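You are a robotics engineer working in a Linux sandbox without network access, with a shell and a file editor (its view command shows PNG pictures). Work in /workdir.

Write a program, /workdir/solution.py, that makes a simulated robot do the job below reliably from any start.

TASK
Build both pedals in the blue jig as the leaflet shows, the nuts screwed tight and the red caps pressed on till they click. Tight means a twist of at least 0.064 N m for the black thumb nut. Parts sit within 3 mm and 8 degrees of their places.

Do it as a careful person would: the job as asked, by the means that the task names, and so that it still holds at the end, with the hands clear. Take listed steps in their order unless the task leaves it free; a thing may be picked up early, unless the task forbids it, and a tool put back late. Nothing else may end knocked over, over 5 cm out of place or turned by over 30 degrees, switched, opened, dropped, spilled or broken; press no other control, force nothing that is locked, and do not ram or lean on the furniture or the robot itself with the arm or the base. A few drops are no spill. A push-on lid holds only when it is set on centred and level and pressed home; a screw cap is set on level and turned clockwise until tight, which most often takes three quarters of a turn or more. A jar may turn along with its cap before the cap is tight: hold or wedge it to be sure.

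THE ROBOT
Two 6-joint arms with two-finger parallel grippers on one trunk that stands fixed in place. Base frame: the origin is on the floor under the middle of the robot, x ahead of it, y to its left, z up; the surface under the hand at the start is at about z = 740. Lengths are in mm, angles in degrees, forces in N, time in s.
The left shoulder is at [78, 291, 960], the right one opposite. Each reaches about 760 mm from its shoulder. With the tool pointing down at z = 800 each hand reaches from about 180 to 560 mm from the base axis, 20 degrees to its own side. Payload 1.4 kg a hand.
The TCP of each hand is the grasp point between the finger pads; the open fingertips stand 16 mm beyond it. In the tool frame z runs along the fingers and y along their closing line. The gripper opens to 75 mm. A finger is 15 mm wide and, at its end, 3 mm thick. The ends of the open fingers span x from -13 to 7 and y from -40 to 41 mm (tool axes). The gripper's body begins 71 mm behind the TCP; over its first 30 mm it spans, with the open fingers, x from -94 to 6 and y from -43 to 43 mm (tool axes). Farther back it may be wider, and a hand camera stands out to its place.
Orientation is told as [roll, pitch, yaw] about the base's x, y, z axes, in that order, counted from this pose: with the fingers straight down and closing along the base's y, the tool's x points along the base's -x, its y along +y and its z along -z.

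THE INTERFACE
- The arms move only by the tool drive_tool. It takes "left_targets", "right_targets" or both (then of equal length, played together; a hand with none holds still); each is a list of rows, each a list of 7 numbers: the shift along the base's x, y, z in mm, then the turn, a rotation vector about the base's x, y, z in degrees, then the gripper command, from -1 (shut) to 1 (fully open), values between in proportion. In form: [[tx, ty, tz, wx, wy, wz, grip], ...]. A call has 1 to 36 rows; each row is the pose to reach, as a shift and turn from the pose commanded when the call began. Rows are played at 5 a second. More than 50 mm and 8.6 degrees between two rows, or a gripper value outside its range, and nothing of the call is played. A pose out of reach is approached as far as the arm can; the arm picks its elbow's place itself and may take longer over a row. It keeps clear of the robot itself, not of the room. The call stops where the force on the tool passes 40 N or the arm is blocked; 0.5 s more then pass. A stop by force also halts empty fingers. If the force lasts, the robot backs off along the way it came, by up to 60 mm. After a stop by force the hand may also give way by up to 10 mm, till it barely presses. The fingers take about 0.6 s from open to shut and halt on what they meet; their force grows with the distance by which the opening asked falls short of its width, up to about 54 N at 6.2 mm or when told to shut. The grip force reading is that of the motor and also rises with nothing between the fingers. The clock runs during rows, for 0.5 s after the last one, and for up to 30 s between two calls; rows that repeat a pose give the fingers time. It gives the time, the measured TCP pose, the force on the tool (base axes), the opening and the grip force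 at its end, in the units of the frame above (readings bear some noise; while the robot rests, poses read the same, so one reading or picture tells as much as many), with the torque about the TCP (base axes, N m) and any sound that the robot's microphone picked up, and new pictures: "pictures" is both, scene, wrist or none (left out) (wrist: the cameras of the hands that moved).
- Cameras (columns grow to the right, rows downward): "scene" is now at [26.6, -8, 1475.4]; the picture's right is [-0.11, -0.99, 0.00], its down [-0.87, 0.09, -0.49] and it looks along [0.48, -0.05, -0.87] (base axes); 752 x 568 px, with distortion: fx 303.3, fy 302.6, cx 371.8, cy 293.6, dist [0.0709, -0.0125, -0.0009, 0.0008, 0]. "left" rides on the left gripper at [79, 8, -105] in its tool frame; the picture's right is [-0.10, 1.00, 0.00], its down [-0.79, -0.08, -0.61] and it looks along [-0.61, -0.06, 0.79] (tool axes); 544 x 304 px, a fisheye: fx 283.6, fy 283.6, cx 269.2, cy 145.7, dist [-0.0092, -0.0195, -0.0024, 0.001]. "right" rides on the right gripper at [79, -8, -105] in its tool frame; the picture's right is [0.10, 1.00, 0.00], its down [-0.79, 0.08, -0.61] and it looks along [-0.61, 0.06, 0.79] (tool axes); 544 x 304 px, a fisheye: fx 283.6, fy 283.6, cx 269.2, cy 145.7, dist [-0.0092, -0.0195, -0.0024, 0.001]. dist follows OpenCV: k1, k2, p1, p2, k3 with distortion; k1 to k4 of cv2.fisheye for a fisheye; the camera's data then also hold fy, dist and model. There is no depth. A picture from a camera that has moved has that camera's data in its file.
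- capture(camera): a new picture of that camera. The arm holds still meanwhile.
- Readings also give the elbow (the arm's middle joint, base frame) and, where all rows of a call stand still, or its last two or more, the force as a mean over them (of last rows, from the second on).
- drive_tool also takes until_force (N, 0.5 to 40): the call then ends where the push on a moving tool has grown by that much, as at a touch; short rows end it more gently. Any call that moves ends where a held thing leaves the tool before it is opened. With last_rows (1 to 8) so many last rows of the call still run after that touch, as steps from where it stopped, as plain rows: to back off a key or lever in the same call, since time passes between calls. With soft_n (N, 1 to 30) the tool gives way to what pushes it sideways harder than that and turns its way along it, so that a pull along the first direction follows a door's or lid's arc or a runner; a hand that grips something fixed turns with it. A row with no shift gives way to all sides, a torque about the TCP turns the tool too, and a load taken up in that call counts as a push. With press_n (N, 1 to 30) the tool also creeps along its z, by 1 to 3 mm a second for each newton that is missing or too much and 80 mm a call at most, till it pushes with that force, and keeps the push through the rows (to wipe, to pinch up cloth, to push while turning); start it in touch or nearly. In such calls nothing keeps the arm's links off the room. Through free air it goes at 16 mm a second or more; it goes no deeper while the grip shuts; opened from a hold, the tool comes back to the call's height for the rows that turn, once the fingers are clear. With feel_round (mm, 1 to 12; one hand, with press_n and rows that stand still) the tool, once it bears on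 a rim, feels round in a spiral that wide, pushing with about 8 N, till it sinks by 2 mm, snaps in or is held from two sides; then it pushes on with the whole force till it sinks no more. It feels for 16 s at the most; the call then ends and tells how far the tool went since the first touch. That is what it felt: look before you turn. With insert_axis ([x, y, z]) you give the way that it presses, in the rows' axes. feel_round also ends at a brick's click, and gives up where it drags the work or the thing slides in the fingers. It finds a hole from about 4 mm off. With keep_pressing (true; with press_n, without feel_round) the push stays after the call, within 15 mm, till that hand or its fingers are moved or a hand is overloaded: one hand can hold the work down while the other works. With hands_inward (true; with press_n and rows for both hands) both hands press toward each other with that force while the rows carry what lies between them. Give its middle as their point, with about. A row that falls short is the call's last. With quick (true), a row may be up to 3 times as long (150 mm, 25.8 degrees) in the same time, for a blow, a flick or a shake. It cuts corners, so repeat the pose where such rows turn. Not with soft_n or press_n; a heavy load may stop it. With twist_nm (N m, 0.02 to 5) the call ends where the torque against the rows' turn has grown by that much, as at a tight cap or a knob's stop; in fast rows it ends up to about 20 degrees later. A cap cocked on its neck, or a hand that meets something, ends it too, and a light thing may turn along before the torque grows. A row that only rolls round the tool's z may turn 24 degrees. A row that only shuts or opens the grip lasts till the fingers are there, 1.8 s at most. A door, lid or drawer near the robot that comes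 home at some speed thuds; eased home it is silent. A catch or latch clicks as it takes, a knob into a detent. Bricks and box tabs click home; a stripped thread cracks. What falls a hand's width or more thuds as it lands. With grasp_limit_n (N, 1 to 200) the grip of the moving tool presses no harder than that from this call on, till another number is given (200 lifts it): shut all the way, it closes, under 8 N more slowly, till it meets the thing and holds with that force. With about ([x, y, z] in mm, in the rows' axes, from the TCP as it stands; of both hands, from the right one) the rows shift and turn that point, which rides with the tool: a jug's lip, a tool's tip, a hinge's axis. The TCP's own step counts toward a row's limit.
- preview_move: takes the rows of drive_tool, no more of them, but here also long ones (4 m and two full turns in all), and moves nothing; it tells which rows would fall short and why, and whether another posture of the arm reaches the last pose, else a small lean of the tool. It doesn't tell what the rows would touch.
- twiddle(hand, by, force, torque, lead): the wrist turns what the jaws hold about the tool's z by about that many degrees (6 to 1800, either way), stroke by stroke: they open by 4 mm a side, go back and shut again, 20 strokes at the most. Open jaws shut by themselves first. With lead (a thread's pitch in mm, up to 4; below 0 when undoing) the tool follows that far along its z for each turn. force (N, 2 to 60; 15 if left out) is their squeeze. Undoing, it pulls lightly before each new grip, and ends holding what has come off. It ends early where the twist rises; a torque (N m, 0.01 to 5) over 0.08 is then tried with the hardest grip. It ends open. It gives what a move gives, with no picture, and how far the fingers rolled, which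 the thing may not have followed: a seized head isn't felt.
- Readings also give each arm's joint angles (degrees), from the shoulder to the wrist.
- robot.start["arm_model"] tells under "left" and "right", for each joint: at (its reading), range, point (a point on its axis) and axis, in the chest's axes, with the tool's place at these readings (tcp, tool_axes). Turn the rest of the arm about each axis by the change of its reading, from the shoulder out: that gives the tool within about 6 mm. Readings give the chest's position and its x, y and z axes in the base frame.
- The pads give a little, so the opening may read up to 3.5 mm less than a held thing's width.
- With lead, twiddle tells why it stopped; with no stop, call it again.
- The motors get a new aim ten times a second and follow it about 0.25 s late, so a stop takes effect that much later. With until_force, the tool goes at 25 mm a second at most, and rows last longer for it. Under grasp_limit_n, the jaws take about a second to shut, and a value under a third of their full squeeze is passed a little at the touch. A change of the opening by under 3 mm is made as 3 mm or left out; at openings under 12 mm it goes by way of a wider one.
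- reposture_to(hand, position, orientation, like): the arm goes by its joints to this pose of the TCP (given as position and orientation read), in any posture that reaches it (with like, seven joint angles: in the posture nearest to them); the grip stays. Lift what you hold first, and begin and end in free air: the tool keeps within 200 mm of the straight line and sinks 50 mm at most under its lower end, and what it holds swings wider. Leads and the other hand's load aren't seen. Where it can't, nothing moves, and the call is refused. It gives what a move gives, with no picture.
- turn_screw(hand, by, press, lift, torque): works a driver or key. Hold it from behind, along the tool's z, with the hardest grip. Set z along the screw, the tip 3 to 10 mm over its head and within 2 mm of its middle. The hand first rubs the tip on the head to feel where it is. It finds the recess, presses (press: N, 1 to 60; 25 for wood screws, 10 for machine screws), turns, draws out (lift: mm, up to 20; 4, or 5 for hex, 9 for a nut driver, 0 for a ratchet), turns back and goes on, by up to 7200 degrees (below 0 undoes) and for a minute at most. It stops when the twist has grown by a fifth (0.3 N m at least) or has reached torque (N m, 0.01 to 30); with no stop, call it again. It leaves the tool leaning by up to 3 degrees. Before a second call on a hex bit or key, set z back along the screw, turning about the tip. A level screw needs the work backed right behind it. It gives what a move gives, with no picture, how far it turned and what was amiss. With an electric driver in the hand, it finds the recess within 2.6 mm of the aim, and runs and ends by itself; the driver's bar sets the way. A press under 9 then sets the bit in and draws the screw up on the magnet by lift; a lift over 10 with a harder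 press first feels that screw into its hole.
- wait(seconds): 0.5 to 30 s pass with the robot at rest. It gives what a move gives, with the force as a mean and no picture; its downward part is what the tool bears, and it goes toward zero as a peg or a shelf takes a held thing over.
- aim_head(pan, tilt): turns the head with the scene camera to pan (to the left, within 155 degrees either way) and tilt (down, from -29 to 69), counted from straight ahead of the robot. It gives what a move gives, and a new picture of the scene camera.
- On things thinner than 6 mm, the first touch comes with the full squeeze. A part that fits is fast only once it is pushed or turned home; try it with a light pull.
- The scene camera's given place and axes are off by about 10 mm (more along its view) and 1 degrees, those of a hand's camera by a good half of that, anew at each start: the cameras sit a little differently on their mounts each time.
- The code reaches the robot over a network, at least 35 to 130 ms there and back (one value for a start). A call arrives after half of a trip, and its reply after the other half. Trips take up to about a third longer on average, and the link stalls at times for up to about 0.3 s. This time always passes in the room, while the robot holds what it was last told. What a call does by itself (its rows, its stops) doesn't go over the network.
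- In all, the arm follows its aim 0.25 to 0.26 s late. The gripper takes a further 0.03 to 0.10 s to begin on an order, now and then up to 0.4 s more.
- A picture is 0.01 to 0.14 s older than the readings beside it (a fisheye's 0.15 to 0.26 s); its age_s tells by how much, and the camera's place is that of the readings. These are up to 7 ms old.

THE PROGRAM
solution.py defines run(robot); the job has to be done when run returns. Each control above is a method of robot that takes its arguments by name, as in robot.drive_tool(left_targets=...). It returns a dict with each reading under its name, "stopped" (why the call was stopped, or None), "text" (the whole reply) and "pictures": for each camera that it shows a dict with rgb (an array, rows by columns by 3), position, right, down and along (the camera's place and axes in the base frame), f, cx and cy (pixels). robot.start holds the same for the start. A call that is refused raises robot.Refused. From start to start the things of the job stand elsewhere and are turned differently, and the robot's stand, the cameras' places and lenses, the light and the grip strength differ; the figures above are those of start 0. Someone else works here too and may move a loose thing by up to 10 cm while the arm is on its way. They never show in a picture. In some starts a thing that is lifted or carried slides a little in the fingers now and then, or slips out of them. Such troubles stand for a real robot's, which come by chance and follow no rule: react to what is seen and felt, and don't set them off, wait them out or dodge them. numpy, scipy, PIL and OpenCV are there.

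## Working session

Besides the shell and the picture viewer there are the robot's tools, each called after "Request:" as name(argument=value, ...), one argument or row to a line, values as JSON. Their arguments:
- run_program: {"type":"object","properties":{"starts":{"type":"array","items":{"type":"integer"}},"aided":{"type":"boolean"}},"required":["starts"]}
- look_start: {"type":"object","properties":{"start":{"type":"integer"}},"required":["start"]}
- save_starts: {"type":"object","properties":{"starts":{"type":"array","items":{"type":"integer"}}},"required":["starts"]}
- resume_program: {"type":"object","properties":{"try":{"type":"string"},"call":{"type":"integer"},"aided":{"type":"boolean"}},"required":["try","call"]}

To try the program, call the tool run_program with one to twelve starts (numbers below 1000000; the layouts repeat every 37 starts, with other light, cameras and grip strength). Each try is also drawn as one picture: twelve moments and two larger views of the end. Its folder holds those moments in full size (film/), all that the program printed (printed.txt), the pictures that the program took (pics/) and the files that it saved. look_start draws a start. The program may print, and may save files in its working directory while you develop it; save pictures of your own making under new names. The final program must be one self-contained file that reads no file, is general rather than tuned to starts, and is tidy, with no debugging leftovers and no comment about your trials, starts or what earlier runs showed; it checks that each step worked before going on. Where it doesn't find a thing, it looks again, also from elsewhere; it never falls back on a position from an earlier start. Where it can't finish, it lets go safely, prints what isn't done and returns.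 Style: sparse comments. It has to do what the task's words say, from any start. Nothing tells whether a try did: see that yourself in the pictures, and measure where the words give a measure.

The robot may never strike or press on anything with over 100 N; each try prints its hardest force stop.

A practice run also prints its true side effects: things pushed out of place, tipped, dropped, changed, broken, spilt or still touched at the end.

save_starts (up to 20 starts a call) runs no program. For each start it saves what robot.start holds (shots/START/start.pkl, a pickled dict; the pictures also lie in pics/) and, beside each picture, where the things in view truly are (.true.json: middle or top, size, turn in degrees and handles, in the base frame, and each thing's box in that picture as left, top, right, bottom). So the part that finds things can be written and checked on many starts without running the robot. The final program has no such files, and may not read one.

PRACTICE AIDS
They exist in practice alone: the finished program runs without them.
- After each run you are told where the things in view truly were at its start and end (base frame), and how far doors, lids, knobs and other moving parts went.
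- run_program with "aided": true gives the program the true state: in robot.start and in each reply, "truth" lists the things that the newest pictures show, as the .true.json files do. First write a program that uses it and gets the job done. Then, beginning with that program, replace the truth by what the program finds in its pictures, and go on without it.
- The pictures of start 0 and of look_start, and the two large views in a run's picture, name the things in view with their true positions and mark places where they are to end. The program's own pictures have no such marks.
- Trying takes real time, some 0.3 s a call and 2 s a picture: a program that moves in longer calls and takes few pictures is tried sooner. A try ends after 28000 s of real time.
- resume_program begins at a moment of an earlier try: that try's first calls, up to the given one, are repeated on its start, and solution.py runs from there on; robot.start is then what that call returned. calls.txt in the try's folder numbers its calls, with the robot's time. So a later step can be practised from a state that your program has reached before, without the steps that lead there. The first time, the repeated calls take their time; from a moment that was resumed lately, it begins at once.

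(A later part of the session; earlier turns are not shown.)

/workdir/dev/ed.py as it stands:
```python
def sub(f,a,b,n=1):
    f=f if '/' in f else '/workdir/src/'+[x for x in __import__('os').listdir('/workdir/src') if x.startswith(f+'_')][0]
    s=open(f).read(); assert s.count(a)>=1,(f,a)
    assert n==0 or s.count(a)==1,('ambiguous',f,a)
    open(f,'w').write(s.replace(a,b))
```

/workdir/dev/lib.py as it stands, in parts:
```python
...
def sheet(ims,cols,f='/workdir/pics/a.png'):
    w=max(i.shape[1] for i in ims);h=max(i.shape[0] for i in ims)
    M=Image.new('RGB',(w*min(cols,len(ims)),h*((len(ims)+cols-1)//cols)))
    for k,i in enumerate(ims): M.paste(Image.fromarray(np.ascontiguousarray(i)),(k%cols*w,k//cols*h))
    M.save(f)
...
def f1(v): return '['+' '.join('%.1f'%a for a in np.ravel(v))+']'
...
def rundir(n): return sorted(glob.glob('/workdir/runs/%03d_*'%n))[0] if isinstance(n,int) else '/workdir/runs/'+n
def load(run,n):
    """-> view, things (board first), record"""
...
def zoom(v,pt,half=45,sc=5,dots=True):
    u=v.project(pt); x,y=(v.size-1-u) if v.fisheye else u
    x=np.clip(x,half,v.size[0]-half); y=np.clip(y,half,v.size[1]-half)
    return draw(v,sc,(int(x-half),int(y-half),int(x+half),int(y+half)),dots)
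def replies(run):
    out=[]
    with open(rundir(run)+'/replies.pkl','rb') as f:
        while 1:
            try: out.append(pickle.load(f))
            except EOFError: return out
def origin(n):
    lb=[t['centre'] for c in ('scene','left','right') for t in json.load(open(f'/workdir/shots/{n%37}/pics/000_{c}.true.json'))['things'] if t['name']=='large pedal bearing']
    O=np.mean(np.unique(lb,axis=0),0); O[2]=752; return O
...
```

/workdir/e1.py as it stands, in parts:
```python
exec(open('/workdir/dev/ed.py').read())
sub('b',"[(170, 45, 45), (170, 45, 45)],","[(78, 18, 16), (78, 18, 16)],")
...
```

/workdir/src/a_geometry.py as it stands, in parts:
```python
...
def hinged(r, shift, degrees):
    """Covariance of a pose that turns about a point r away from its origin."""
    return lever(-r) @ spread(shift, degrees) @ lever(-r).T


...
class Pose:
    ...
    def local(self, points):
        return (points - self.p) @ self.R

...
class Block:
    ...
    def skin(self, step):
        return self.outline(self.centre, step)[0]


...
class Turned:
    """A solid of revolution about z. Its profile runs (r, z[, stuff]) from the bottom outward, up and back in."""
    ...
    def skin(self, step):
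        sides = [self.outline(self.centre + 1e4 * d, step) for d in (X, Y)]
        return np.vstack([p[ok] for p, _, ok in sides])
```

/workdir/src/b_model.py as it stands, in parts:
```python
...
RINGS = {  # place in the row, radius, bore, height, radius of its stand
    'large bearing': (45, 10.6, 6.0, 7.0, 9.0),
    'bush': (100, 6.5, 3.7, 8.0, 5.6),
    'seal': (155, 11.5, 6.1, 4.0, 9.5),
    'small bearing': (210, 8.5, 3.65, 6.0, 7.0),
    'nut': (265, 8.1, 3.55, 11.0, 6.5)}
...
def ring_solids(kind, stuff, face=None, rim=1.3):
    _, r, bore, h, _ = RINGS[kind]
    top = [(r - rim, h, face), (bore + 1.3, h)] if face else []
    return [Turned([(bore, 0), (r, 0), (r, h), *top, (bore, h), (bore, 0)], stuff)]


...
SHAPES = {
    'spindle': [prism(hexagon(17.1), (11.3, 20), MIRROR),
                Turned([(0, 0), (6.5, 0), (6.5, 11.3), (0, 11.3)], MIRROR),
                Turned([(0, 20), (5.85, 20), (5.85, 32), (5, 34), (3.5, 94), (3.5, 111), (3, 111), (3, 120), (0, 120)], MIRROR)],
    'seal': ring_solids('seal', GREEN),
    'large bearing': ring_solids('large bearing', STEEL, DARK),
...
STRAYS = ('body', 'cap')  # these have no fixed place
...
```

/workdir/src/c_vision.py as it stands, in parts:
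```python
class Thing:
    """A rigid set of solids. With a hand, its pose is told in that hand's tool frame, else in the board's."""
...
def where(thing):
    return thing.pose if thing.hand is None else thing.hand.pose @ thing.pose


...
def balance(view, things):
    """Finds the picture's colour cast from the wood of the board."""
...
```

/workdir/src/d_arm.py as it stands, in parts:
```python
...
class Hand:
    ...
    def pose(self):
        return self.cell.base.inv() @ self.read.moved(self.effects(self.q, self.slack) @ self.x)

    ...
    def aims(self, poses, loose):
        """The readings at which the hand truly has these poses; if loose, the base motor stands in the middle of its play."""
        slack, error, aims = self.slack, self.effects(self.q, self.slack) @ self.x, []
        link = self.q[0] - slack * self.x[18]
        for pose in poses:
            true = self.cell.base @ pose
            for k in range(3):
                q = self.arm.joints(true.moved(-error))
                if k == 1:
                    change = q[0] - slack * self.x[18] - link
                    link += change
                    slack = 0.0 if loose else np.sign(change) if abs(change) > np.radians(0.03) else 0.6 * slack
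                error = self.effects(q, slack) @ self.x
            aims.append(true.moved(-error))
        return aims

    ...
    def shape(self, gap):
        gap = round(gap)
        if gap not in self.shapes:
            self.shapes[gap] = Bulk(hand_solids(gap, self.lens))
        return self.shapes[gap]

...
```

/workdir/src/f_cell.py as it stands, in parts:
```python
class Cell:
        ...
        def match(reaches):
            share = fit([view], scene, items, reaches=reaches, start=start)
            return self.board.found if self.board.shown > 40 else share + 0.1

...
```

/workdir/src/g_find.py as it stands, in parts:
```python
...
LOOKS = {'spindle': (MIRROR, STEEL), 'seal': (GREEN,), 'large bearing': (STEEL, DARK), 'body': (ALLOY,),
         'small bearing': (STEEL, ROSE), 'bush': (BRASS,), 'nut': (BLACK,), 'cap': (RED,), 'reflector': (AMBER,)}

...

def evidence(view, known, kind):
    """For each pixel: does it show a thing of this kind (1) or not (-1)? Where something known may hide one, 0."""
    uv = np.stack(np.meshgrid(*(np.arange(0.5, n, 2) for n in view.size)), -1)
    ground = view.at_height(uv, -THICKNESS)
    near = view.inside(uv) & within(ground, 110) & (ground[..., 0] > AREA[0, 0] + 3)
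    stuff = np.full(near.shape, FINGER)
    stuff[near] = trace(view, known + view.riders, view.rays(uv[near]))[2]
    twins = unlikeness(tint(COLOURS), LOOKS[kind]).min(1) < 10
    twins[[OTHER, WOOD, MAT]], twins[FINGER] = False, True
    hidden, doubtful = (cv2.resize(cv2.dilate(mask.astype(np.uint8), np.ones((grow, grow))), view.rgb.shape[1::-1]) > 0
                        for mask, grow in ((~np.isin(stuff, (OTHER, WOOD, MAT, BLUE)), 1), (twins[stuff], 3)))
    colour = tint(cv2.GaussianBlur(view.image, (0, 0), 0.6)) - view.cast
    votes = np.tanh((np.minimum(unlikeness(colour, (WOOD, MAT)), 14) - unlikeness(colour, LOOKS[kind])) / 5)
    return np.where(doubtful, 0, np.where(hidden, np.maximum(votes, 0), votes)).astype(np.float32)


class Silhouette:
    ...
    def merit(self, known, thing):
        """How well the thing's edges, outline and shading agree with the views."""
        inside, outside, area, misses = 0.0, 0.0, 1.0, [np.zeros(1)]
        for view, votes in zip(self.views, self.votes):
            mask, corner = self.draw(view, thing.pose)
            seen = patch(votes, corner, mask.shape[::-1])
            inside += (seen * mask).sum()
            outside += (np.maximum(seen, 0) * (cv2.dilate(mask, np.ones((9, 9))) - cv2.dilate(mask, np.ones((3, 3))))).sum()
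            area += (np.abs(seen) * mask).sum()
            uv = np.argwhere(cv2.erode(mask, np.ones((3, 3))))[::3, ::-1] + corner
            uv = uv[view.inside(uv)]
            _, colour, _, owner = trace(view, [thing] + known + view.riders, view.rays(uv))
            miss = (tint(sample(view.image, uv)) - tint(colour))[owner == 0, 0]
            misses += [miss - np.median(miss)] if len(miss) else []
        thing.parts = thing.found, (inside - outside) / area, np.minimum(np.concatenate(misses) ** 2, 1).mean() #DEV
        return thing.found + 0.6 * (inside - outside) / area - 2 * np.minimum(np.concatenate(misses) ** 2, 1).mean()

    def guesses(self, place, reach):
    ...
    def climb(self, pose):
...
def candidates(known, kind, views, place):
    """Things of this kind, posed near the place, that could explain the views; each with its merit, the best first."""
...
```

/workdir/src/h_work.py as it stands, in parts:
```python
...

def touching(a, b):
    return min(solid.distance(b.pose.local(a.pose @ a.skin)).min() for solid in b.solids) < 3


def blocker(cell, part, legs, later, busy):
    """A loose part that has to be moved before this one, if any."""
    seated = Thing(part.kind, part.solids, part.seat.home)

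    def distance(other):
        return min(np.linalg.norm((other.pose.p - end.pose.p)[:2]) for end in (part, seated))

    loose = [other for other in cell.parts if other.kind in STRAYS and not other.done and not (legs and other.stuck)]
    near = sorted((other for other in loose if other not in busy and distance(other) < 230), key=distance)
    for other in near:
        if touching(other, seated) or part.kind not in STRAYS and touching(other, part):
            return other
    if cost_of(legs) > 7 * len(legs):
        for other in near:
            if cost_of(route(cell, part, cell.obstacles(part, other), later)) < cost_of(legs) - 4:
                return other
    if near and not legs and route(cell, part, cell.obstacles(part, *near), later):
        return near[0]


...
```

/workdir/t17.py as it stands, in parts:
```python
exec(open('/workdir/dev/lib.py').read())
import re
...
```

```bash
cd /workdir; for s in 0 4 13 19; do echo == $s; grep -A12 -E 'STAGED DROP (large|small|bush)' runs/024_start$s/log.txt | grep -E 'STAGED|^  #|inspect' | cut -c1-110 | awk '/STAGED/{n=0} /inspect/{n++} n<2{print}' | awk '/^  #/{printf "%s ",$1; next} {print}'; done; python3 - <<'E'
exec(open('/workdir/dev/lib.py').read())
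for s in (0,4,13,19):
    R=replies('024_start%d'%s); O=origin(s); seen=set()
    for n,name,k,r in R:
        for t in r.get('truth') or []:
            if 'bearing' in t['name'] or 'bush' in t['name']:
                p=np.array(t['centre'])-O
                if p[2]<40 and (abs(p[0])>8 or p[2]<10) and np.hypot(p[0]-150,abs(p[1])-64)>12:
                    key=(t['name'],*np.round(p/8))
                    if key not in seen: seen.add(key); print(s,n,t['name'],p,t.get('tilt'))
E
```

```text
== 0
STAGED DROP large bearing [98.6 34.0 103.7] k 5/11 (c150 t343 r512)
#52 #53   inspect large bearing [99.8 33.5 10.0] -> [97.6 35.9 3.8] [0.7 -0.3 -0.6] merit 0.80 (0.48 0.82 0.08) lead 0
#54 #55 STAGED DROP small bearing [140.5 -103.2 198.4] k 7/10 (c267 t588 r1015)
#89 #90   inspect small bearing [141.6 -103.1 30.0] -> [157.9 -97.6 31.2] [0.4 0.9 0.1] merit 0.57 (0.12 0.84 0.03) le
#91 STAGED DROP small bearing [99.4 118.6 106.1] k 6/12 (c318 t688 r1143)
#106 #107   inspect small bearing [100.5 118.2 10.0] -> [99.5 103.8 7.2] [1.0 0.0 -0.2] merit -0.43 (0.05 -0.68 0.03) le
#108 STAGED DROP bush [103.9 -57.9 190.3] k 4/8 (c524 t1256 r1776)
#194 #195   inspect bush [102.8 -58.6 10.0] -> [110.2 -40.4 0.0] [0.1 -0.0 1.0] merit 0.90 (0.75 0.83 0.17) lead 0.31
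#196 == 4
STAGED DROP large bearing [34.2 36.1 52.4] k 2/11 (c136 t333 r484)
#45 #46   inspect large bearing [34.7 36.0 10.0] -> [33.7 39.0 3.7] [0.1 -0.8 -0.6] merit 0.74 (0.50 0.72 0.10) lead 0
#47 #48 #49 STAGED DROP small bearing [142.9 -85.4 189.0] k 8/10 (c237 t537 r839)
#78 #79 #80 #81 #82   inspect small bearing [144.3 -84.3 30.0] -> [159.9 -87.0 26.3] [1.0 -0.2 -0.1] merit 0.37 (0.57 -0.19 0.05) 
STAGED DROP small bearing [143.5 90.8 183.4] k 8/10 (c370 t932 r1243)
#135 #136 #137 #138 #139 == 13
STAGED DROP large bearing [47.6 43.3 58.8] k 3/13 (c175 t441 r630)
#59 #60   inspect large bearing [47.9 44.0 10.0] -> [43.9 43.9 5.7] [0.9 0.4 -0.2] merit 0.78 (0.58 0.94 0.18) lead 0.
#61 #62 STAGED DROP small bearing [57.6 -166.5 89.3] k 2/10 (c351 t892 r1349)
#128 #129   inspect small bearing [56.9 -165.5 10.0] -> [89.3 -168.0 17.8] [-0.2 0.9 -0.3] merit 0.56 (0.00 0.99 0.02) l
#130 == 19
STAGED DROP large bearing [104.1 41.0 122.5] k 8/13 (c156 t325 r504)
#56 #57   inspect large bearing [106.3 40.0 10.0] -> [102.8 42.4 3.2] [0.7 -0.4 -0.6] merit 0.73 (0.44 0.77 0.09) lead
#58 STAGED DROP small bearing [146.8 -92.0 208.6] k 8/10 (c204 t504 r908)
#73 #74 #75 #76 #77 0 151 large pedal bearing [99. 35.  3.] 0
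0 167 large pedal bearing [99. 35. 24.] 0
0 268 small pedal bearing [ 180. -139.    9.] 90
0 269 small pedal bearing [ 183. -139.    9.] 90
0 284 small pedal bearing [ 185. -139.   31.] 90
0 319 small pedal bearing [100. 119.   3.] 0
0 339 new bearing [206. 488.  10.] 0
0 525 brass bush [111. -41.   4.] 180
4 137 large pedal bearing [34. 36.  3.] 0
4 153 large pedal bearing [34. 36. 25.] 0
4 238 small pedal bearing [ 94. -96.   3.] 180
4 318 new bearing [206. 488.  10.] 0
4 371 small pedal bearing [-50. 108.  -2.] 61
4 372 small pedal bearing [-54.  76.  -3.] 90
13 176 large pedal bearing [48. 45.  3.] 0
13 201 large pedal bearing [47. 47. 25.] 3
13 236 large pedal bearing [130.  85.  23.] 0
13 352 small pedal bearing [  62. -161.    3.] 0
13 375 large pedal bearing [125.  83.  23.] 0
13 375 small pedal bearing [  53. -162.    3.] 0
19 157 large pedal bearing [104.  41.   3.] 0
19 205 small pedal bearing [ 15. -95.   3.] 180
19 249 large pedal bearing [108.  49.   3.] 0
```

```bash
cd /workdir; cat > /tmp/q.py <<'E'
exec(open('/workdir/dev/lib.py').read())
C=[('024_start0',52,(99,35,3)),('024_start0',53,(99,35,3)),('024_start4',45,(34,36,3)),('024_start4',46,(34,36,3)),('024_start13',59,(48,45,3)),('024_start13',60,(48,45,3)),
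('024_start0',106,(100,119,3)),('024_start0',107,(100,119,3)),('024_start13',128,(62,-161,3)),('024_start13',129,(62,-161,3)),('024_start0',89,(183,-139,9)),('024_start4',81,(94,-96,3))]
ims=[]
for r,n,p in C:
    v,T,rec=load(r,n); ims.append(zoom(v,np.array(p,float),half=35,sc=4,dots=False))
sheet(ims,4)
E
python3 /tmp/q.py
```

```text
(no output)
```

View /workdir/pics/a.png

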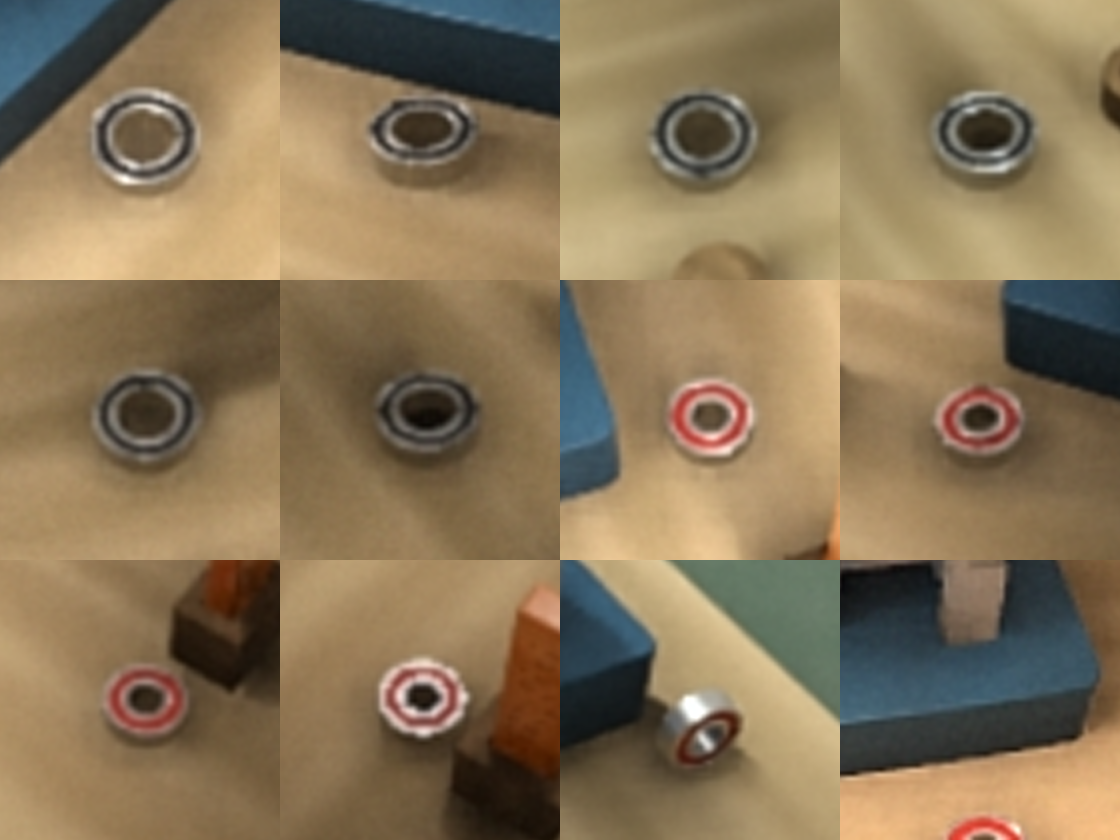

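```bash
cd /workdir; ls t1*.py; head -30 t17.py; head -30 t16.py; cat > t19.py <<'E'
# offline test of candidates() on all inspect calls recorded in logs
exec(open('/workdir/dev/lib.py').read())
import re
def cases(run):
    out=[]; looks=[]
    for l in open(rundir(run)+'/log.txt'):
        m=re.match(r'  #(\d+) ',l)
        if m: looks.append(int(m.group(1)))
        m=re.match(r'  inspect ([a-z ]+) \[(.*?)\] -> \[(.*?)\] \[(.*?)\] merit (\S+)',l)
        if m: out.append((run,m.group(1),*(np.array(m.group(k).split(),float) for k in (2,3,4)),float(m.group(5)),looks[-2:]))
    return out
def test(run,kind,place,ns,top=3):
    views=[]
    for n in ns:
        v,T,r=load(run,n); balance(v,T); views.append(v)
    C=candidates(T,kind,views,np.array(place,float))
    return C
if __name__=='__main__':
    S=[('024_start0','large bearing',(99.8,33.5,10),(52,53),(99,35,3)),('024_start4','large bearing',(34.7,36,10),(45,46),(34,36,3)),('024_start13','large bearing',(48,44,10),(59,60),(48,45,3)),
    ('024_start19','large bearing',(106,40,10),(56,57),(104,41,3)),
    ('024_start0','small bearing',(100.5,118,10),(106,107),(100,119,3)),('024_start13','small bearing',(57,-165,10),(128,129),(62,-161,3)),('024_start0','small bearing',(191,-126,10),(89,91),(183,-139,9)),
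    ('024_start0','small bearing',(141.6,-103,30),(89,90),None),('024_start4','small bearing',(144,-84,30),(81,82),None),('024_start19','small bearing',(147,-93,30),(76,77),None),
    ('024_start0','bush',(103,-58,10),(194,195),(111,-41,4))]
    for run,kind,place,ns,truth in S:
        t0=time.time(); C=test(run,kind,place,ns); print(run,kind,truth,'%.1fs'%(time.time()-t0))
        for m,t in C[:4]: print('    %.2f'%m,f1(t.pose@t.skin.mean(0)),f1(t.pose.axis),'(%.2f %.2f %.2f)'%t.parts,t.shown)
E
export OMP_NUM_THREADS=1; python3 t19.py
```

```text
t1.py
t10.py
t11.py
t12.py
t13.py
t14.py
t15.py
t16.py
t17.py
t18.py
exec(open('/workdir/dev/lib.py').read())
import re
order=list(STEPS)
def scan(v,T,kind,y,shade):
    home=Pose((JIG_X,y,STEPS[kind][0])); t=Thing(kind,SHAPES[kind]); out=[]; t.shade=shade
    for h in np.arange(5.5 if kind=='nut' else 0,STEPS[kind][2][0][0]+3 if kind not in('seal','large bearing','body','reflector') else 11,2.5):
        t.put(home.shifted(Z*h),spread((.4,.4,1.5),2)); fit([v],T+[t],[t],only=[t],reaches=(4,2,2))
        if t.pose.p[2]-home.p[2]>-1.8: out.append((t.found*min(1,t.shown/8),t.pose.p[2]-home.p[2],t.shown))
    return max(out,default=(0,0,0))
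res={}
SH=(1,.6,.35)
for run in sys.argv[1:]:
    L=open(rundir(run)+'/log.txt').read().split('\n')
    for i,l in enumerate(L):
        m=re.match(r'  in seat (.*?) \[(.*?)\] (\S+) (\d+) (\w+)',l)
        if not m: continue
        n=int(next(re.match(r'  #(\d+)',x) for x in L[i::-1] if x.startswith('  #')).group(1)); kind=m.group(1)
        v,T,r=load(run,n); balance(v,T)
        mine=[t for t in T if t.kind==kind and abs(t.pose.p[0]-JIG_X)<8 and abs(t.pose.p[1])<110]
        tgt=[x for x in L[i::-1] if x.startswith('route '+kind)][0]; y=float(re.findall(r'to\[\S+ (\S+)\]',tgt)[-1])
        T=[t for t in T if not(t in mine and abs(t.pose.p[1]-y)<5)]
        ss=[scan(v,T,kind,y,s) for s in SH]; s=max(ss); nxt=''
        k=order.index(kind)
        if kind in('spindle','seal','body','small bearing','bush') and s[0]>.3 and s[1]<1.8:
            t=Thing(kind,SHAPES[kind],Pose((JIG_X,y,STEPS[kind][0]))); nxt=order[k+1]; res.setdefault(nxt+' ABSENT',[]).append('/'.join('%.2f@%.0f'%scan(v,T+[t],nxt,y,q)[:2] for q in SH))
        res.setdefault(kind,[]).append('/'.join('%.2f@%.0f'%q[:2] for q in ss)+('(%s#%d)'%(run[2:].replace('_start','s'),n) if s[0]<.5 else ''))
for k in sorted(res): print(k,*sorted(res[k]),sep='  ')
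exec(open('/workdir/dev/lib.py').read())
import re
order=list(STEPS)
def scan(v,T,kind,y):
    home=Pose((JIG_X,y,STEPS[kind][0])); t=Thing(kind,SHAPES[kind]); out=[]
    for h in np.arange(5.5 if kind=='nut' else 0,STEPS[kind][2][0][0]+3 if kind not in('seal','large bearing','body') else 16,2.5):
        t.put(home.shifted(Z*h),spread((.4,.4,1.5),2)); fit([v],T+[t],[t],only=[t],reaches=(4,2,2))
        if t.pose.p[2]-home.p[2]>-1.8: out.append((t.found*min(1,t.shown/8),t.pose.p[2]-home.p[2],t.shown))
    return max(out,default=(0,0,0))
res={}
for run in sys.argv[1:]:
    L=open(rundir(run)+'/log.txt').read().split('\n')
    for i,l in enumerate(L):
        m=re.match(r'  in seat (.*?) \[(.*?)\] (\S+) (\d+) (\w+)',l)
        if not m: continue
        n=int(next(re.match(r'  #(\d+)',x) for x in L[i::-1] if x.startswith('  #')).group(1)); kind=m.group(1)
        v,T,r=load(run,n); balance(v,T)
        mine=[t for t in T if t.kind==kind and abs(t.pose.p[0]-JIG_X)<8 and abs(t.pose.p[1])<110]
        tgt=[x for x in L[i::-1] if x.startswith('route '+kind)][0]; y=float(re.findall(r'to\[\S+ (\S+)\]',tgt)[-1])
        T=[t for t in T if not(t in mine and abs(t.pose.p[1]-y)<5)]
        s=scan(v,T,kind,y); nxt=''
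        k=order.index(kind)
        if kind in('spindle','seal','body','small bearing','bush') and s[0]>.3 and s[1]<1.8:
            t=Thing(kind,SHAPES[kind],Pose((JIG_X,y,STEPS[kind][0]))); nxt=order[k+1]; q=scan(v,T+[t],nxt,y); res.setdefault(nxt+' ABSENT',[]).append('%.2f@%.0f'%q[:2])
        res.setdefault(kind,[]).append('%.2f@%.0f(%s#%d)'%(s[0],s[1],run[2:].replace('_start','s'),n) if s[0]<.5 else '%.2f@%.0f'%s[:2])
for k in sorted(res): print(k,*sorted(res[k]))
024_start0 large bearing (99, 35, 3) 0.8s
    0.83 [101.1 34.6 0.9] [0.8 -0.3 -0.6] (0.53 0.82 0.09) 46
    0.80 [100.5 34.4 1.4] [0.7 -0.4 -0.6] (0.47 0.81 0.08) 52
    0.65 [96.8 34.8 6.4] [-0.4 -0.9 -0.4] (0.47 0.79 0.15) 66
    0.56 [98.9 34.6 4.6] [-0.0 0.1 1.0] (0.47 0.83 0.20) 100
024_start4 large bearing (34, 36, 3) 0.7s
    0.83 [34.2 35.1 1.1] [0.2 -0.8 -0.5] (0.59 0.74 0.10) 46
    0.55 [34.2 37.1 4.6] [0.8 0.5 -0.2] (0.48 0.79 0.20) 51
    0.53 [34.0 36.1 5.1] [0.0 -0.0 1.0] (0.49 0.81 0.22) 98
    0.50 [32.1 34.9 3.6] [-0.8 -0.6 0.2] (0.47 0.76 0.21) 50
024_start13 large bearing (48, 45, 3) 0.7s
    0.85 [47.5 44.6 1.0] [0.1 -0.8 -0.6] (0.53 0.79 0.08) 51
    0.73 [48.0 46.0 4.5] [0.9 0.5 -0.2] (0.54 0.92 0.18) 51
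    0.68 [48.1 46.0 5.0] [0.9 0.4 -0.2] (0.52 0.94 0.20) 54
    0.60 [45.8 44.9 5.7] [-0.8 -0.5 0.3] (0.48 0.92 0.22) 57
024_start19 large bearing (104, 41, 3) 0.7s
    0.69 [105.9 40.6 0.7] [0.8 -0.2 -0.6] (0.43 0.78 0.10) 47
    0.69 [106.1 40.6 1.0] [0.9 -0.4 -0.4] (0.42 0.77 0.09) 47
    0.68 [105.3 40.5 1.3] [0.8 -0.5 -0.3] (0.43 0.75 0.10) 46
    0.53 [104.1 41.0 4.7] [0.0 0.0 1.0] (0.45 0.82 0.21) 80
024_start0 small bearing (100, 119, 3) 0.8s
    -0.24 [99.9 103.1 9.9] [0.9 0.1 -0.3] (0.11 -0.52 0.02) 58
    -0.36 [102.4 108.7 4.9] [-0.1 0.9 -0.3] (0.08 -0.53 0.06) 51
    -0.37 [104.0 103.7 6.4] [1.0 -0.1 -0.1] (0.09 -0.65 0.03) 65
    -0.43 [102.6 105.6 6.5] [0.1 -0.9 0.3] (0.07 -0.40 0.13) 53
024_start13 small bearing (62, -161, 3) 0.8s
    0.66 [87.8 -166.2 17.6] [0.1 -0.9 0.4] (0.45 0.97 0.19) 3
    0.60 [89.1 -166.5 16.3] [0.5 0.7 -0.4] (0.05 0.98 0.02) 12
    0.57 [89.1 -162.8 14.1] [0.1 1.0 -0.2] (0.00 0.98 0.01) 0
    0.57 [88.9 -164.9 14.5] [-0.1 -1.0 0.2] (0.00 0.98 0.01) 0
024_start0 small bearing (183, -139, 9) 0.8s
    0.53 [183.1 -140.0 7.6] [-0.1 -1.0 0.0] (0.38 0.58 0.10) 46
    0.28 [179.9 -139.8 7.4] [-0.0 1.0 -0.2] (0.35 0.35 0.14) 54
    0.20 [178.7 -140.1 8.7] [-0.2 1.0 -0.1] (0.32 0.35 0.16) 55
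    -0.07 [183.2 -138.1 7.9] [-0.7 -0.6 -0.3] (0.08 0.47 0.22) 58
024_start0 small bearing None 0.8s
    0.50 [157.9 -95.8 31.8] [0.9 0.5 -0.1] (0.11 0.79 0.04) 11
    0.38 [161.4 -94.8 29.4] [0.4 0.9 -0.0] (0.00 0.92 0.09) 9
    0.30 [161.1 -95.2 28.3] [-0.3 0.9 -0.1] (0.00 0.87 0.11) 9
    0.29 [161.8 -97.1 28.5] [0.3 -0.9 0.1] (0.00 0.87 0.12) 9
024_start4 small bearing None 0.8s
    0.43 [160.7 -86.6 27.6] [-1.0 0.2 0.0] (0.60 -0.09 0.06) 4
    0.41 [162.5 -87.1 27.6] [1.0 -0.2 -0.0] (0.67 -0.28 0.04) 3
    0.38 [162.3 -87.4 26.8] [0.2 -1.0 -0.1] (0.50 0.17 0.11) 4
    -0.14 [161.6 -84.4 27.3] [-0.2 1.0 0.1] (0.41 0.16 0.32) 5
024_start19 small bearing None 0.8s
    -0.03 [159.7 -69.9 26.4] [-0.2 1.0 -0.0] (0.24 -0.44 0.00) 3
    -0.27 [152.6 -70.4 25.6] [-0.7 0.7 -0.3] (0.00 -0.21 0.07) 7
    -0.27 [154.0 -71.8 26.3] [0.7 -0.7 0.3] (0.00 -0.21 0.07) 7
    -0.31 [160.3 -72.8 26.4] [0.2 -1.0 0.0] (0.00 -0.12 0.12) 2
024_start0 bush (111, -41, 4) 0.8s
    0.94 [110.8 -40.4 3.4] [0.1 0.1 1.0] (0.79 0.77 0.16) 60
    0.62 [110.8 -40.4 3.6] [0.8 -0.4 -0.4] (0.53 0.83 0.20) 46
    0.59 [110.4 -40.4 3.9] [-0.8 -0.5 0.3] (0.59 0.81 0.24) 45
    0.58 [110.8 -40.3 3.6] [-0.8 0.4 0.4] (0.53 0.83 0.22) 47
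```

```bash
cd /workdir; cat > /tmp/e.py <<'E'
exec(open('/workdir/dev/ed.py').read())
sub('g',"'small bearing': (STEEL, ROSE),","'small bearing': (STEEL, ROSE, RED),")
sub('b',"""    top = [(r - rim, h, face), (bore + 1.3, h)] if face else []
    return [Turned([(bore, 0), (r, 0), (r, h), *top, (bore, h), (bore, 0)], stuff)]""",
"""    foot, top = ([(bore + 1.3, 0, face), (r - rim, 0)], [(r - rim, h, face), (bore + 1.3, h)]) if face else ([], [])
    return [Turned([(bore, 0), *foot, (r, 0), (r, h), *top, (bore, h), (bore, 0)], stuff)]""")
sub('g',"""        thing.parts = thing.found, (inside - outside) / area, np.minimum(np.concatenate(misses) ** 2, 1).mean() #DEV
        return thing.found + 0.6 * (inside - outside) / area - 2 * np.minimum(np.concatenate(misses) ** 2, 1).mean()
""","""        thing.found *= min(1, thing.shown / 25)
        sunk = np.clip(-2 - min(apart(thing, other) for other in known), 0, 6)
        thing.parts = thing.found, (inside - outside) / area, np.minimum(np.concatenate(misses) ** 2, 1).mean() #DEV
        return thing.found + 0.6 * (inside - outside) / area - 2 * np.minimum(np.concatenate(misses) ** 2, 1).mean() - 0.12 * sunk
""")
sub('g','''"""How well the thing's edges, outline and shading agree with the views."""''','''"""How well the thing's edges, outline and shading agree with the views; less if it reaches into other things."""''')
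sub('g',"""    for pose in poses:
        pose = shape.climb(pose)[1]
        thing = Thing(kind, SHAPES[kind], pose, hinged(pose.R @ shape.middle, 2.5, 6))
""","""    loose, resting = (2.5, 6), ((2.5, 2.5, 0.1), (0.3, 0.3, 6))
    for pose, play in [(shape.climb(pose)[1], loose) for pose in poses] + [(pose, resting) for pose in poses if kind in RINGS]:
        thing = Thing(kind, SHAPES[kind], pose, hinged(pose.R @ shape.middle, *play))
""")
sub('g',"""def evidence(view, known, kind):""","""def apart(a, b):
    \"\"\"The gap between two things; below 0, how deep the first reaches into the second.\"\"\"
    points = where(b).local(where(a) @ a.skin)
    return min(solid.distance(points).min() for solid in b.solids)


def evidence(view, known, kind):""")
sub('h',"""def touching(a, b):
    return min(solid.distance(b.pose.local(a.pose @ a.skin)).min() for solid in b.solids) < 3


""","")
sub('h',"if touching(other, seated) or part.kind not in STRAYS and touching(other, part):","if apart(other, seated) < 3 or part.kind not in STRAYS and apart(other, part) < 3:")
E
python3 /tmp/e.py; export OMP_NUM_THREADS=1; python3 t19.py
```

```text
024_start0 large bearing (99, 35, 3) 1.2s
    0.59 [98.9 34.8 3.5] [-0.0 0.0 1.0] (0.49 0.83 0.20) 99
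    0.56 [98.9 34.5 3.5] [-0.0 0.1 1.0] (0.47 0.83 0.20) 100
    0.17 [97.5 35.7 10.6] [0.6 -0.8 0.0] (0.27 0.60 0.23) 57
    0.17 [97.4 36.0 6.8] [-0.3 -0.9 -0.4] (0.44 0.79 0.23) 70
024_start4 large bearing (34, 36, 3) 1.1s
    0.53 [34.0 36.1 4.0] [0.0 -0.0 1.0] (0.49 0.81 0.22) 98
    0.51 [34.0 35.8 3.6] [-0.0 -0.0 1.0] (0.50 0.81 0.24) 96
    0.18 [37.7 38.9 10.6] [-0.5 -0.9 0.0] (0.24 0.67 0.23) 70
    0.10 [36.3 40.2 10.6] [1.0 0.2 -0.0] (0.35 0.54 0.29) 60
024_start13 large bearing (48, 45, 3) 1.1s
    0.58 [47.5 44.8 3.5] [-0.0 -0.0 1.0] (0.51 0.89 0.23) 94
    0.45 [47.6 45.1 3.8] [-0.1 -0.1 1.0] (0.43 0.90 0.26) 95
    0.20 [47.4 49.6 10.6] [0.7 0.7 0.0] (0.28 0.72 0.26) 81
    0.15 [47.2 49.6 10.6] [-0.7 -0.7 -0.0] (0.25 0.71 0.27) 81
024_start19 large bearing (104, 41, 3) 1.2s
    0.53 [104.2 40.9 3.5] [-0.0 0.0 1.0] (0.48 0.83 0.22) 87
    0.53 [104.0 40.9 3.6] [0.0 0.0 1.0] (0.45 0.82 0.21) 80
    -0.01 [100.0 45.7 10.6] [-0.3 0.9 -0.0] (0.27 0.56 0.31) 71
    -0.06 [99.6 46.1 10.6] [0.4 -0.9 0.0] (0.27 0.53 0.32) 66
024_start0 small bearing (100, 119, 3) 1.1s
    -0.40 [101.0 112.4 6.6] [-0.4 0.9 0.1] (0.15 -0.30 0.18) 51
    -0.42 [101.0 112.4 6.6] [0.4 -0.9 -0.1] (0.13 -0.30 0.18) 51
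    -0.54 [102.0 115.1 8.5] [-1.0 -0.2 -0.0] (0.12 -0.18 0.27) 53
    -0.57 [102.2 115.2 8.5] [1.0 0.2 0.0] (0.18 -0.18 0.32) 54
024_start13 small bearing (62, -161, 3) 1.0s
    0.04 [87.5 -163.3 24.8] [0.3 0.8 -0.5] (0.14 0.70 0.19) 24
    0.03 [87.5 -163.2 24.8] [-0.3 -0.8 0.5] (0.14 0.70 0.19) 24
    -0.01 [87.2 -159.0 8.5] [-0.1 -1.0 0.0] (0.08 0.57 0.00) 2
    -0.01 [87.2 -159.0 8.5] [0.1 1.0 -0.0] (0.08 0.57 0.00) 2
024_start0 small bearing (183, -139, 9) 1.1s
    0.48 [183.2 -138.9 7.6] [0.1 1.0 -0.0] (0.34 0.59 0.11) 54
    0.40 [183.1 -139.0 7.8] [-0.1 -1.0 0.0] (0.33 0.59 0.14) 56
    0.39 [182.6 -139.3 8.5] [0.1 1.0 -0.0] (0.27 0.60 0.12) 52
    0.39 [182.5 -139.4 8.5] [-0.1 -1.0 0.0] (0.27 0.60 0.12) 52
024_start0 small bearing None 1.1s
    0.31 [161.5 -96.1 28.4] [0.3 -0.9 0.1] (0.00 0.87 0.10) 7
    0.16 [161.4 -96.2 28.5] [-0.3 0.9 -0.1] (0.00 0.87 0.18) 9
    0.12 [161.6 -97.0 28.5] [-0.3 1.0 0.0] (0.00 0.76 0.17) 8
    0.12 [161.6 -97.0 28.5] [0.3 -1.0 0.0] (0.00 0.76 0.17) 8
024_start4 small bearing None 1.2s
    -0.05 [161.7 -86.8 27.5] [1.0 -0.2 -0.0] (0.10 -0.09 0.05) 4
    -0.07 [161.7 -86.8 27.5] [-1.0 0.2 0.0] (0.10 -0.09 0.06) 4
    -0.08 [160.8 -88.4 28.5] [1.0 -0.2 0.0] (0.12 -0.13 0.06) 4
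    -0.08 [160.8 -88.4 28.5] [-1.0 0.2 -0.0] (0.12 -0.13 0.06) 4
024_start19 small bearing None 1.2s
    -0.33 [160.1 -71.8 26.4] [0.2 -1.0 0.0] (0.00 -0.12 0.12) 2
    -0.33 [160.1 -71.8 26.4] [-0.2 1.0 -0.0] (0.00 -0.12 0.12) 2
    -0.43 [153.3 -71.1 26.0] [0.7 -0.7 0.3] (0.00 -0.21 0.07) 7
    -0.43 [153.3 -71.1 26.0] [-0.7 0.7 -0.3] (0.00 -0.21 0.07) 7
024_start0 bush (111, -41, 4) 1.0s
    0.94 [110.8 -40.4 3.4] [0.1 0.1 1.0] (0.79 0.77 0.16) 60
    0.87 [110.8 -40.5 4.0] [0.0 0.0 1.0] (0.72 0.79 0.16) 62
    0.42 [110.4 -40.4 3.9] [-0.8 -0.5 0.3] (0.59 0.81 0.24) 45
    0.41 [110.8 -40.4 3.6] [0.8 -0.4 -0.4] (0.53 0.83 0.20) 46
```

```bash
cd /workdir; ls; wc -l src/*.py; cat t19.py; cat mk.sh
```

```text
__pycache__
bak
dev
e1.py
lg.sh
mk.sh
mont.py
o1.txt
o2.txt
off
pics
runs
shots
solution.py
src
start0
sv.py
t1.py
t10.py
t11.py
t12.py
t13.py
t14.py
t15.py
t16.py
t17.py
t18.py
t19.py
t2.py
t3.py
t4.py
t5.py
t6.py
t7.py
t8.py
t9.py
tab.py
tab2.py
v.py
   243 src/a_geometry.py
   131 src/b_model.py
   321 src/c_vision.py
   252 src/d_arm.py
   260 src/e_plan.py
   106 src/f_cell.py
   294 src/g_find.py
   220 src/h_work.py
   342 src/i_steps.py
    47 src/z_run.py
  2216 total
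# offline test of candidates() on all inspect calls recorded in logs
exec(open('/workdir/dev/lib.py').read())
import re
def cases(run):
    out=[]; looks=[]
    for l in open(rundir(run)+'/log.txt'):
        m=re.match(r'  #(\d+) ',l)
        if m: looks.append(int(m.group(1)))
        m=re.match(r'  inspect ([a-z ]+) \[(.*?)\] -> \[(.*?)\] \[(.*?)\] merit (\S+)',l)
        if m: out.append((run,m.group(1),*(np.array(m.group(k).split(),float) for k in (2,3,4)),float(m.group(5)),looks[-2:]))
    return out
def test(run,kind,place,ns,top=3):
    views=[]
    for n in ns:
        v,T,r=load(run,n); balance(v,T); views.append(v)
    C=candidates(T,kind,views,np.array(place,float))
    return C
if __name__=='__main__':
    S=[('024_start0','large bearing',(99.8,33.5,10),(52,53),(99,35,3)),('024_start4','large bearing',(34.7,36,10),(45,46),(34,36,3)),('024_start13','large bearing',(48,44,10),(59,60),(48,45,3)),
    ('024_start19','large bearing',(106,40,10),(56,57),(104,41,3)),
    ('024_start0','small bearing',(100.5,118,10),(106,107),(100,119,3)),('024_start13','small bearing',(57,-165,10),(128,129),(62,-161,3)),('024_start0','small bearing',(191,-126,10),(89,91),(183,-139,9)),
    ('024_start0','small bearing',(141.6,-103,30),(89,90),None),('024_start4','small bearing',(144,-84,30),(81,82),None),('024_start19','small bearing',(147,-93,30),(76,77),None),
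    ('024_start0','bush',(103,-58,10),(194,195),(111,-41,4))]
    for run,kind,place,ns,truth in S:
        t0=time.time(); C=test(run,kind,place,ns); print(run,kind,truth,'%.1fs'%(time.time()-t0))
        for m,t in C[:4]: print('    %.2f'%m,f1(t.pose@t.skin.mean(0)),f1(t.pose.axis),'(%.2f %.2f %.2f)'%t.parts,t.shown)
#!/bin/bash
# mk.sh [dev|final] [main file] [state file]
cd /workdir
if [ "$1" = final ]; then cat src/[a-z]_*.py | grep -v '#DEV' > solution.py
else cat src/[a-y]_*.py dev/hooks.py ${2:-src/z_run.py} > solution.py
 if [ -n "$3" ]; then python3 -c "import zlib,base64,sys; print('STATE=%r'%base64.b64encode(zlib.compress(open('$3','rb').read())))" >> solution.py; else echo "STATE=None" >> solution.py; fi
fi
python3 -m py_compile solution.py && wc -l solution.py
```

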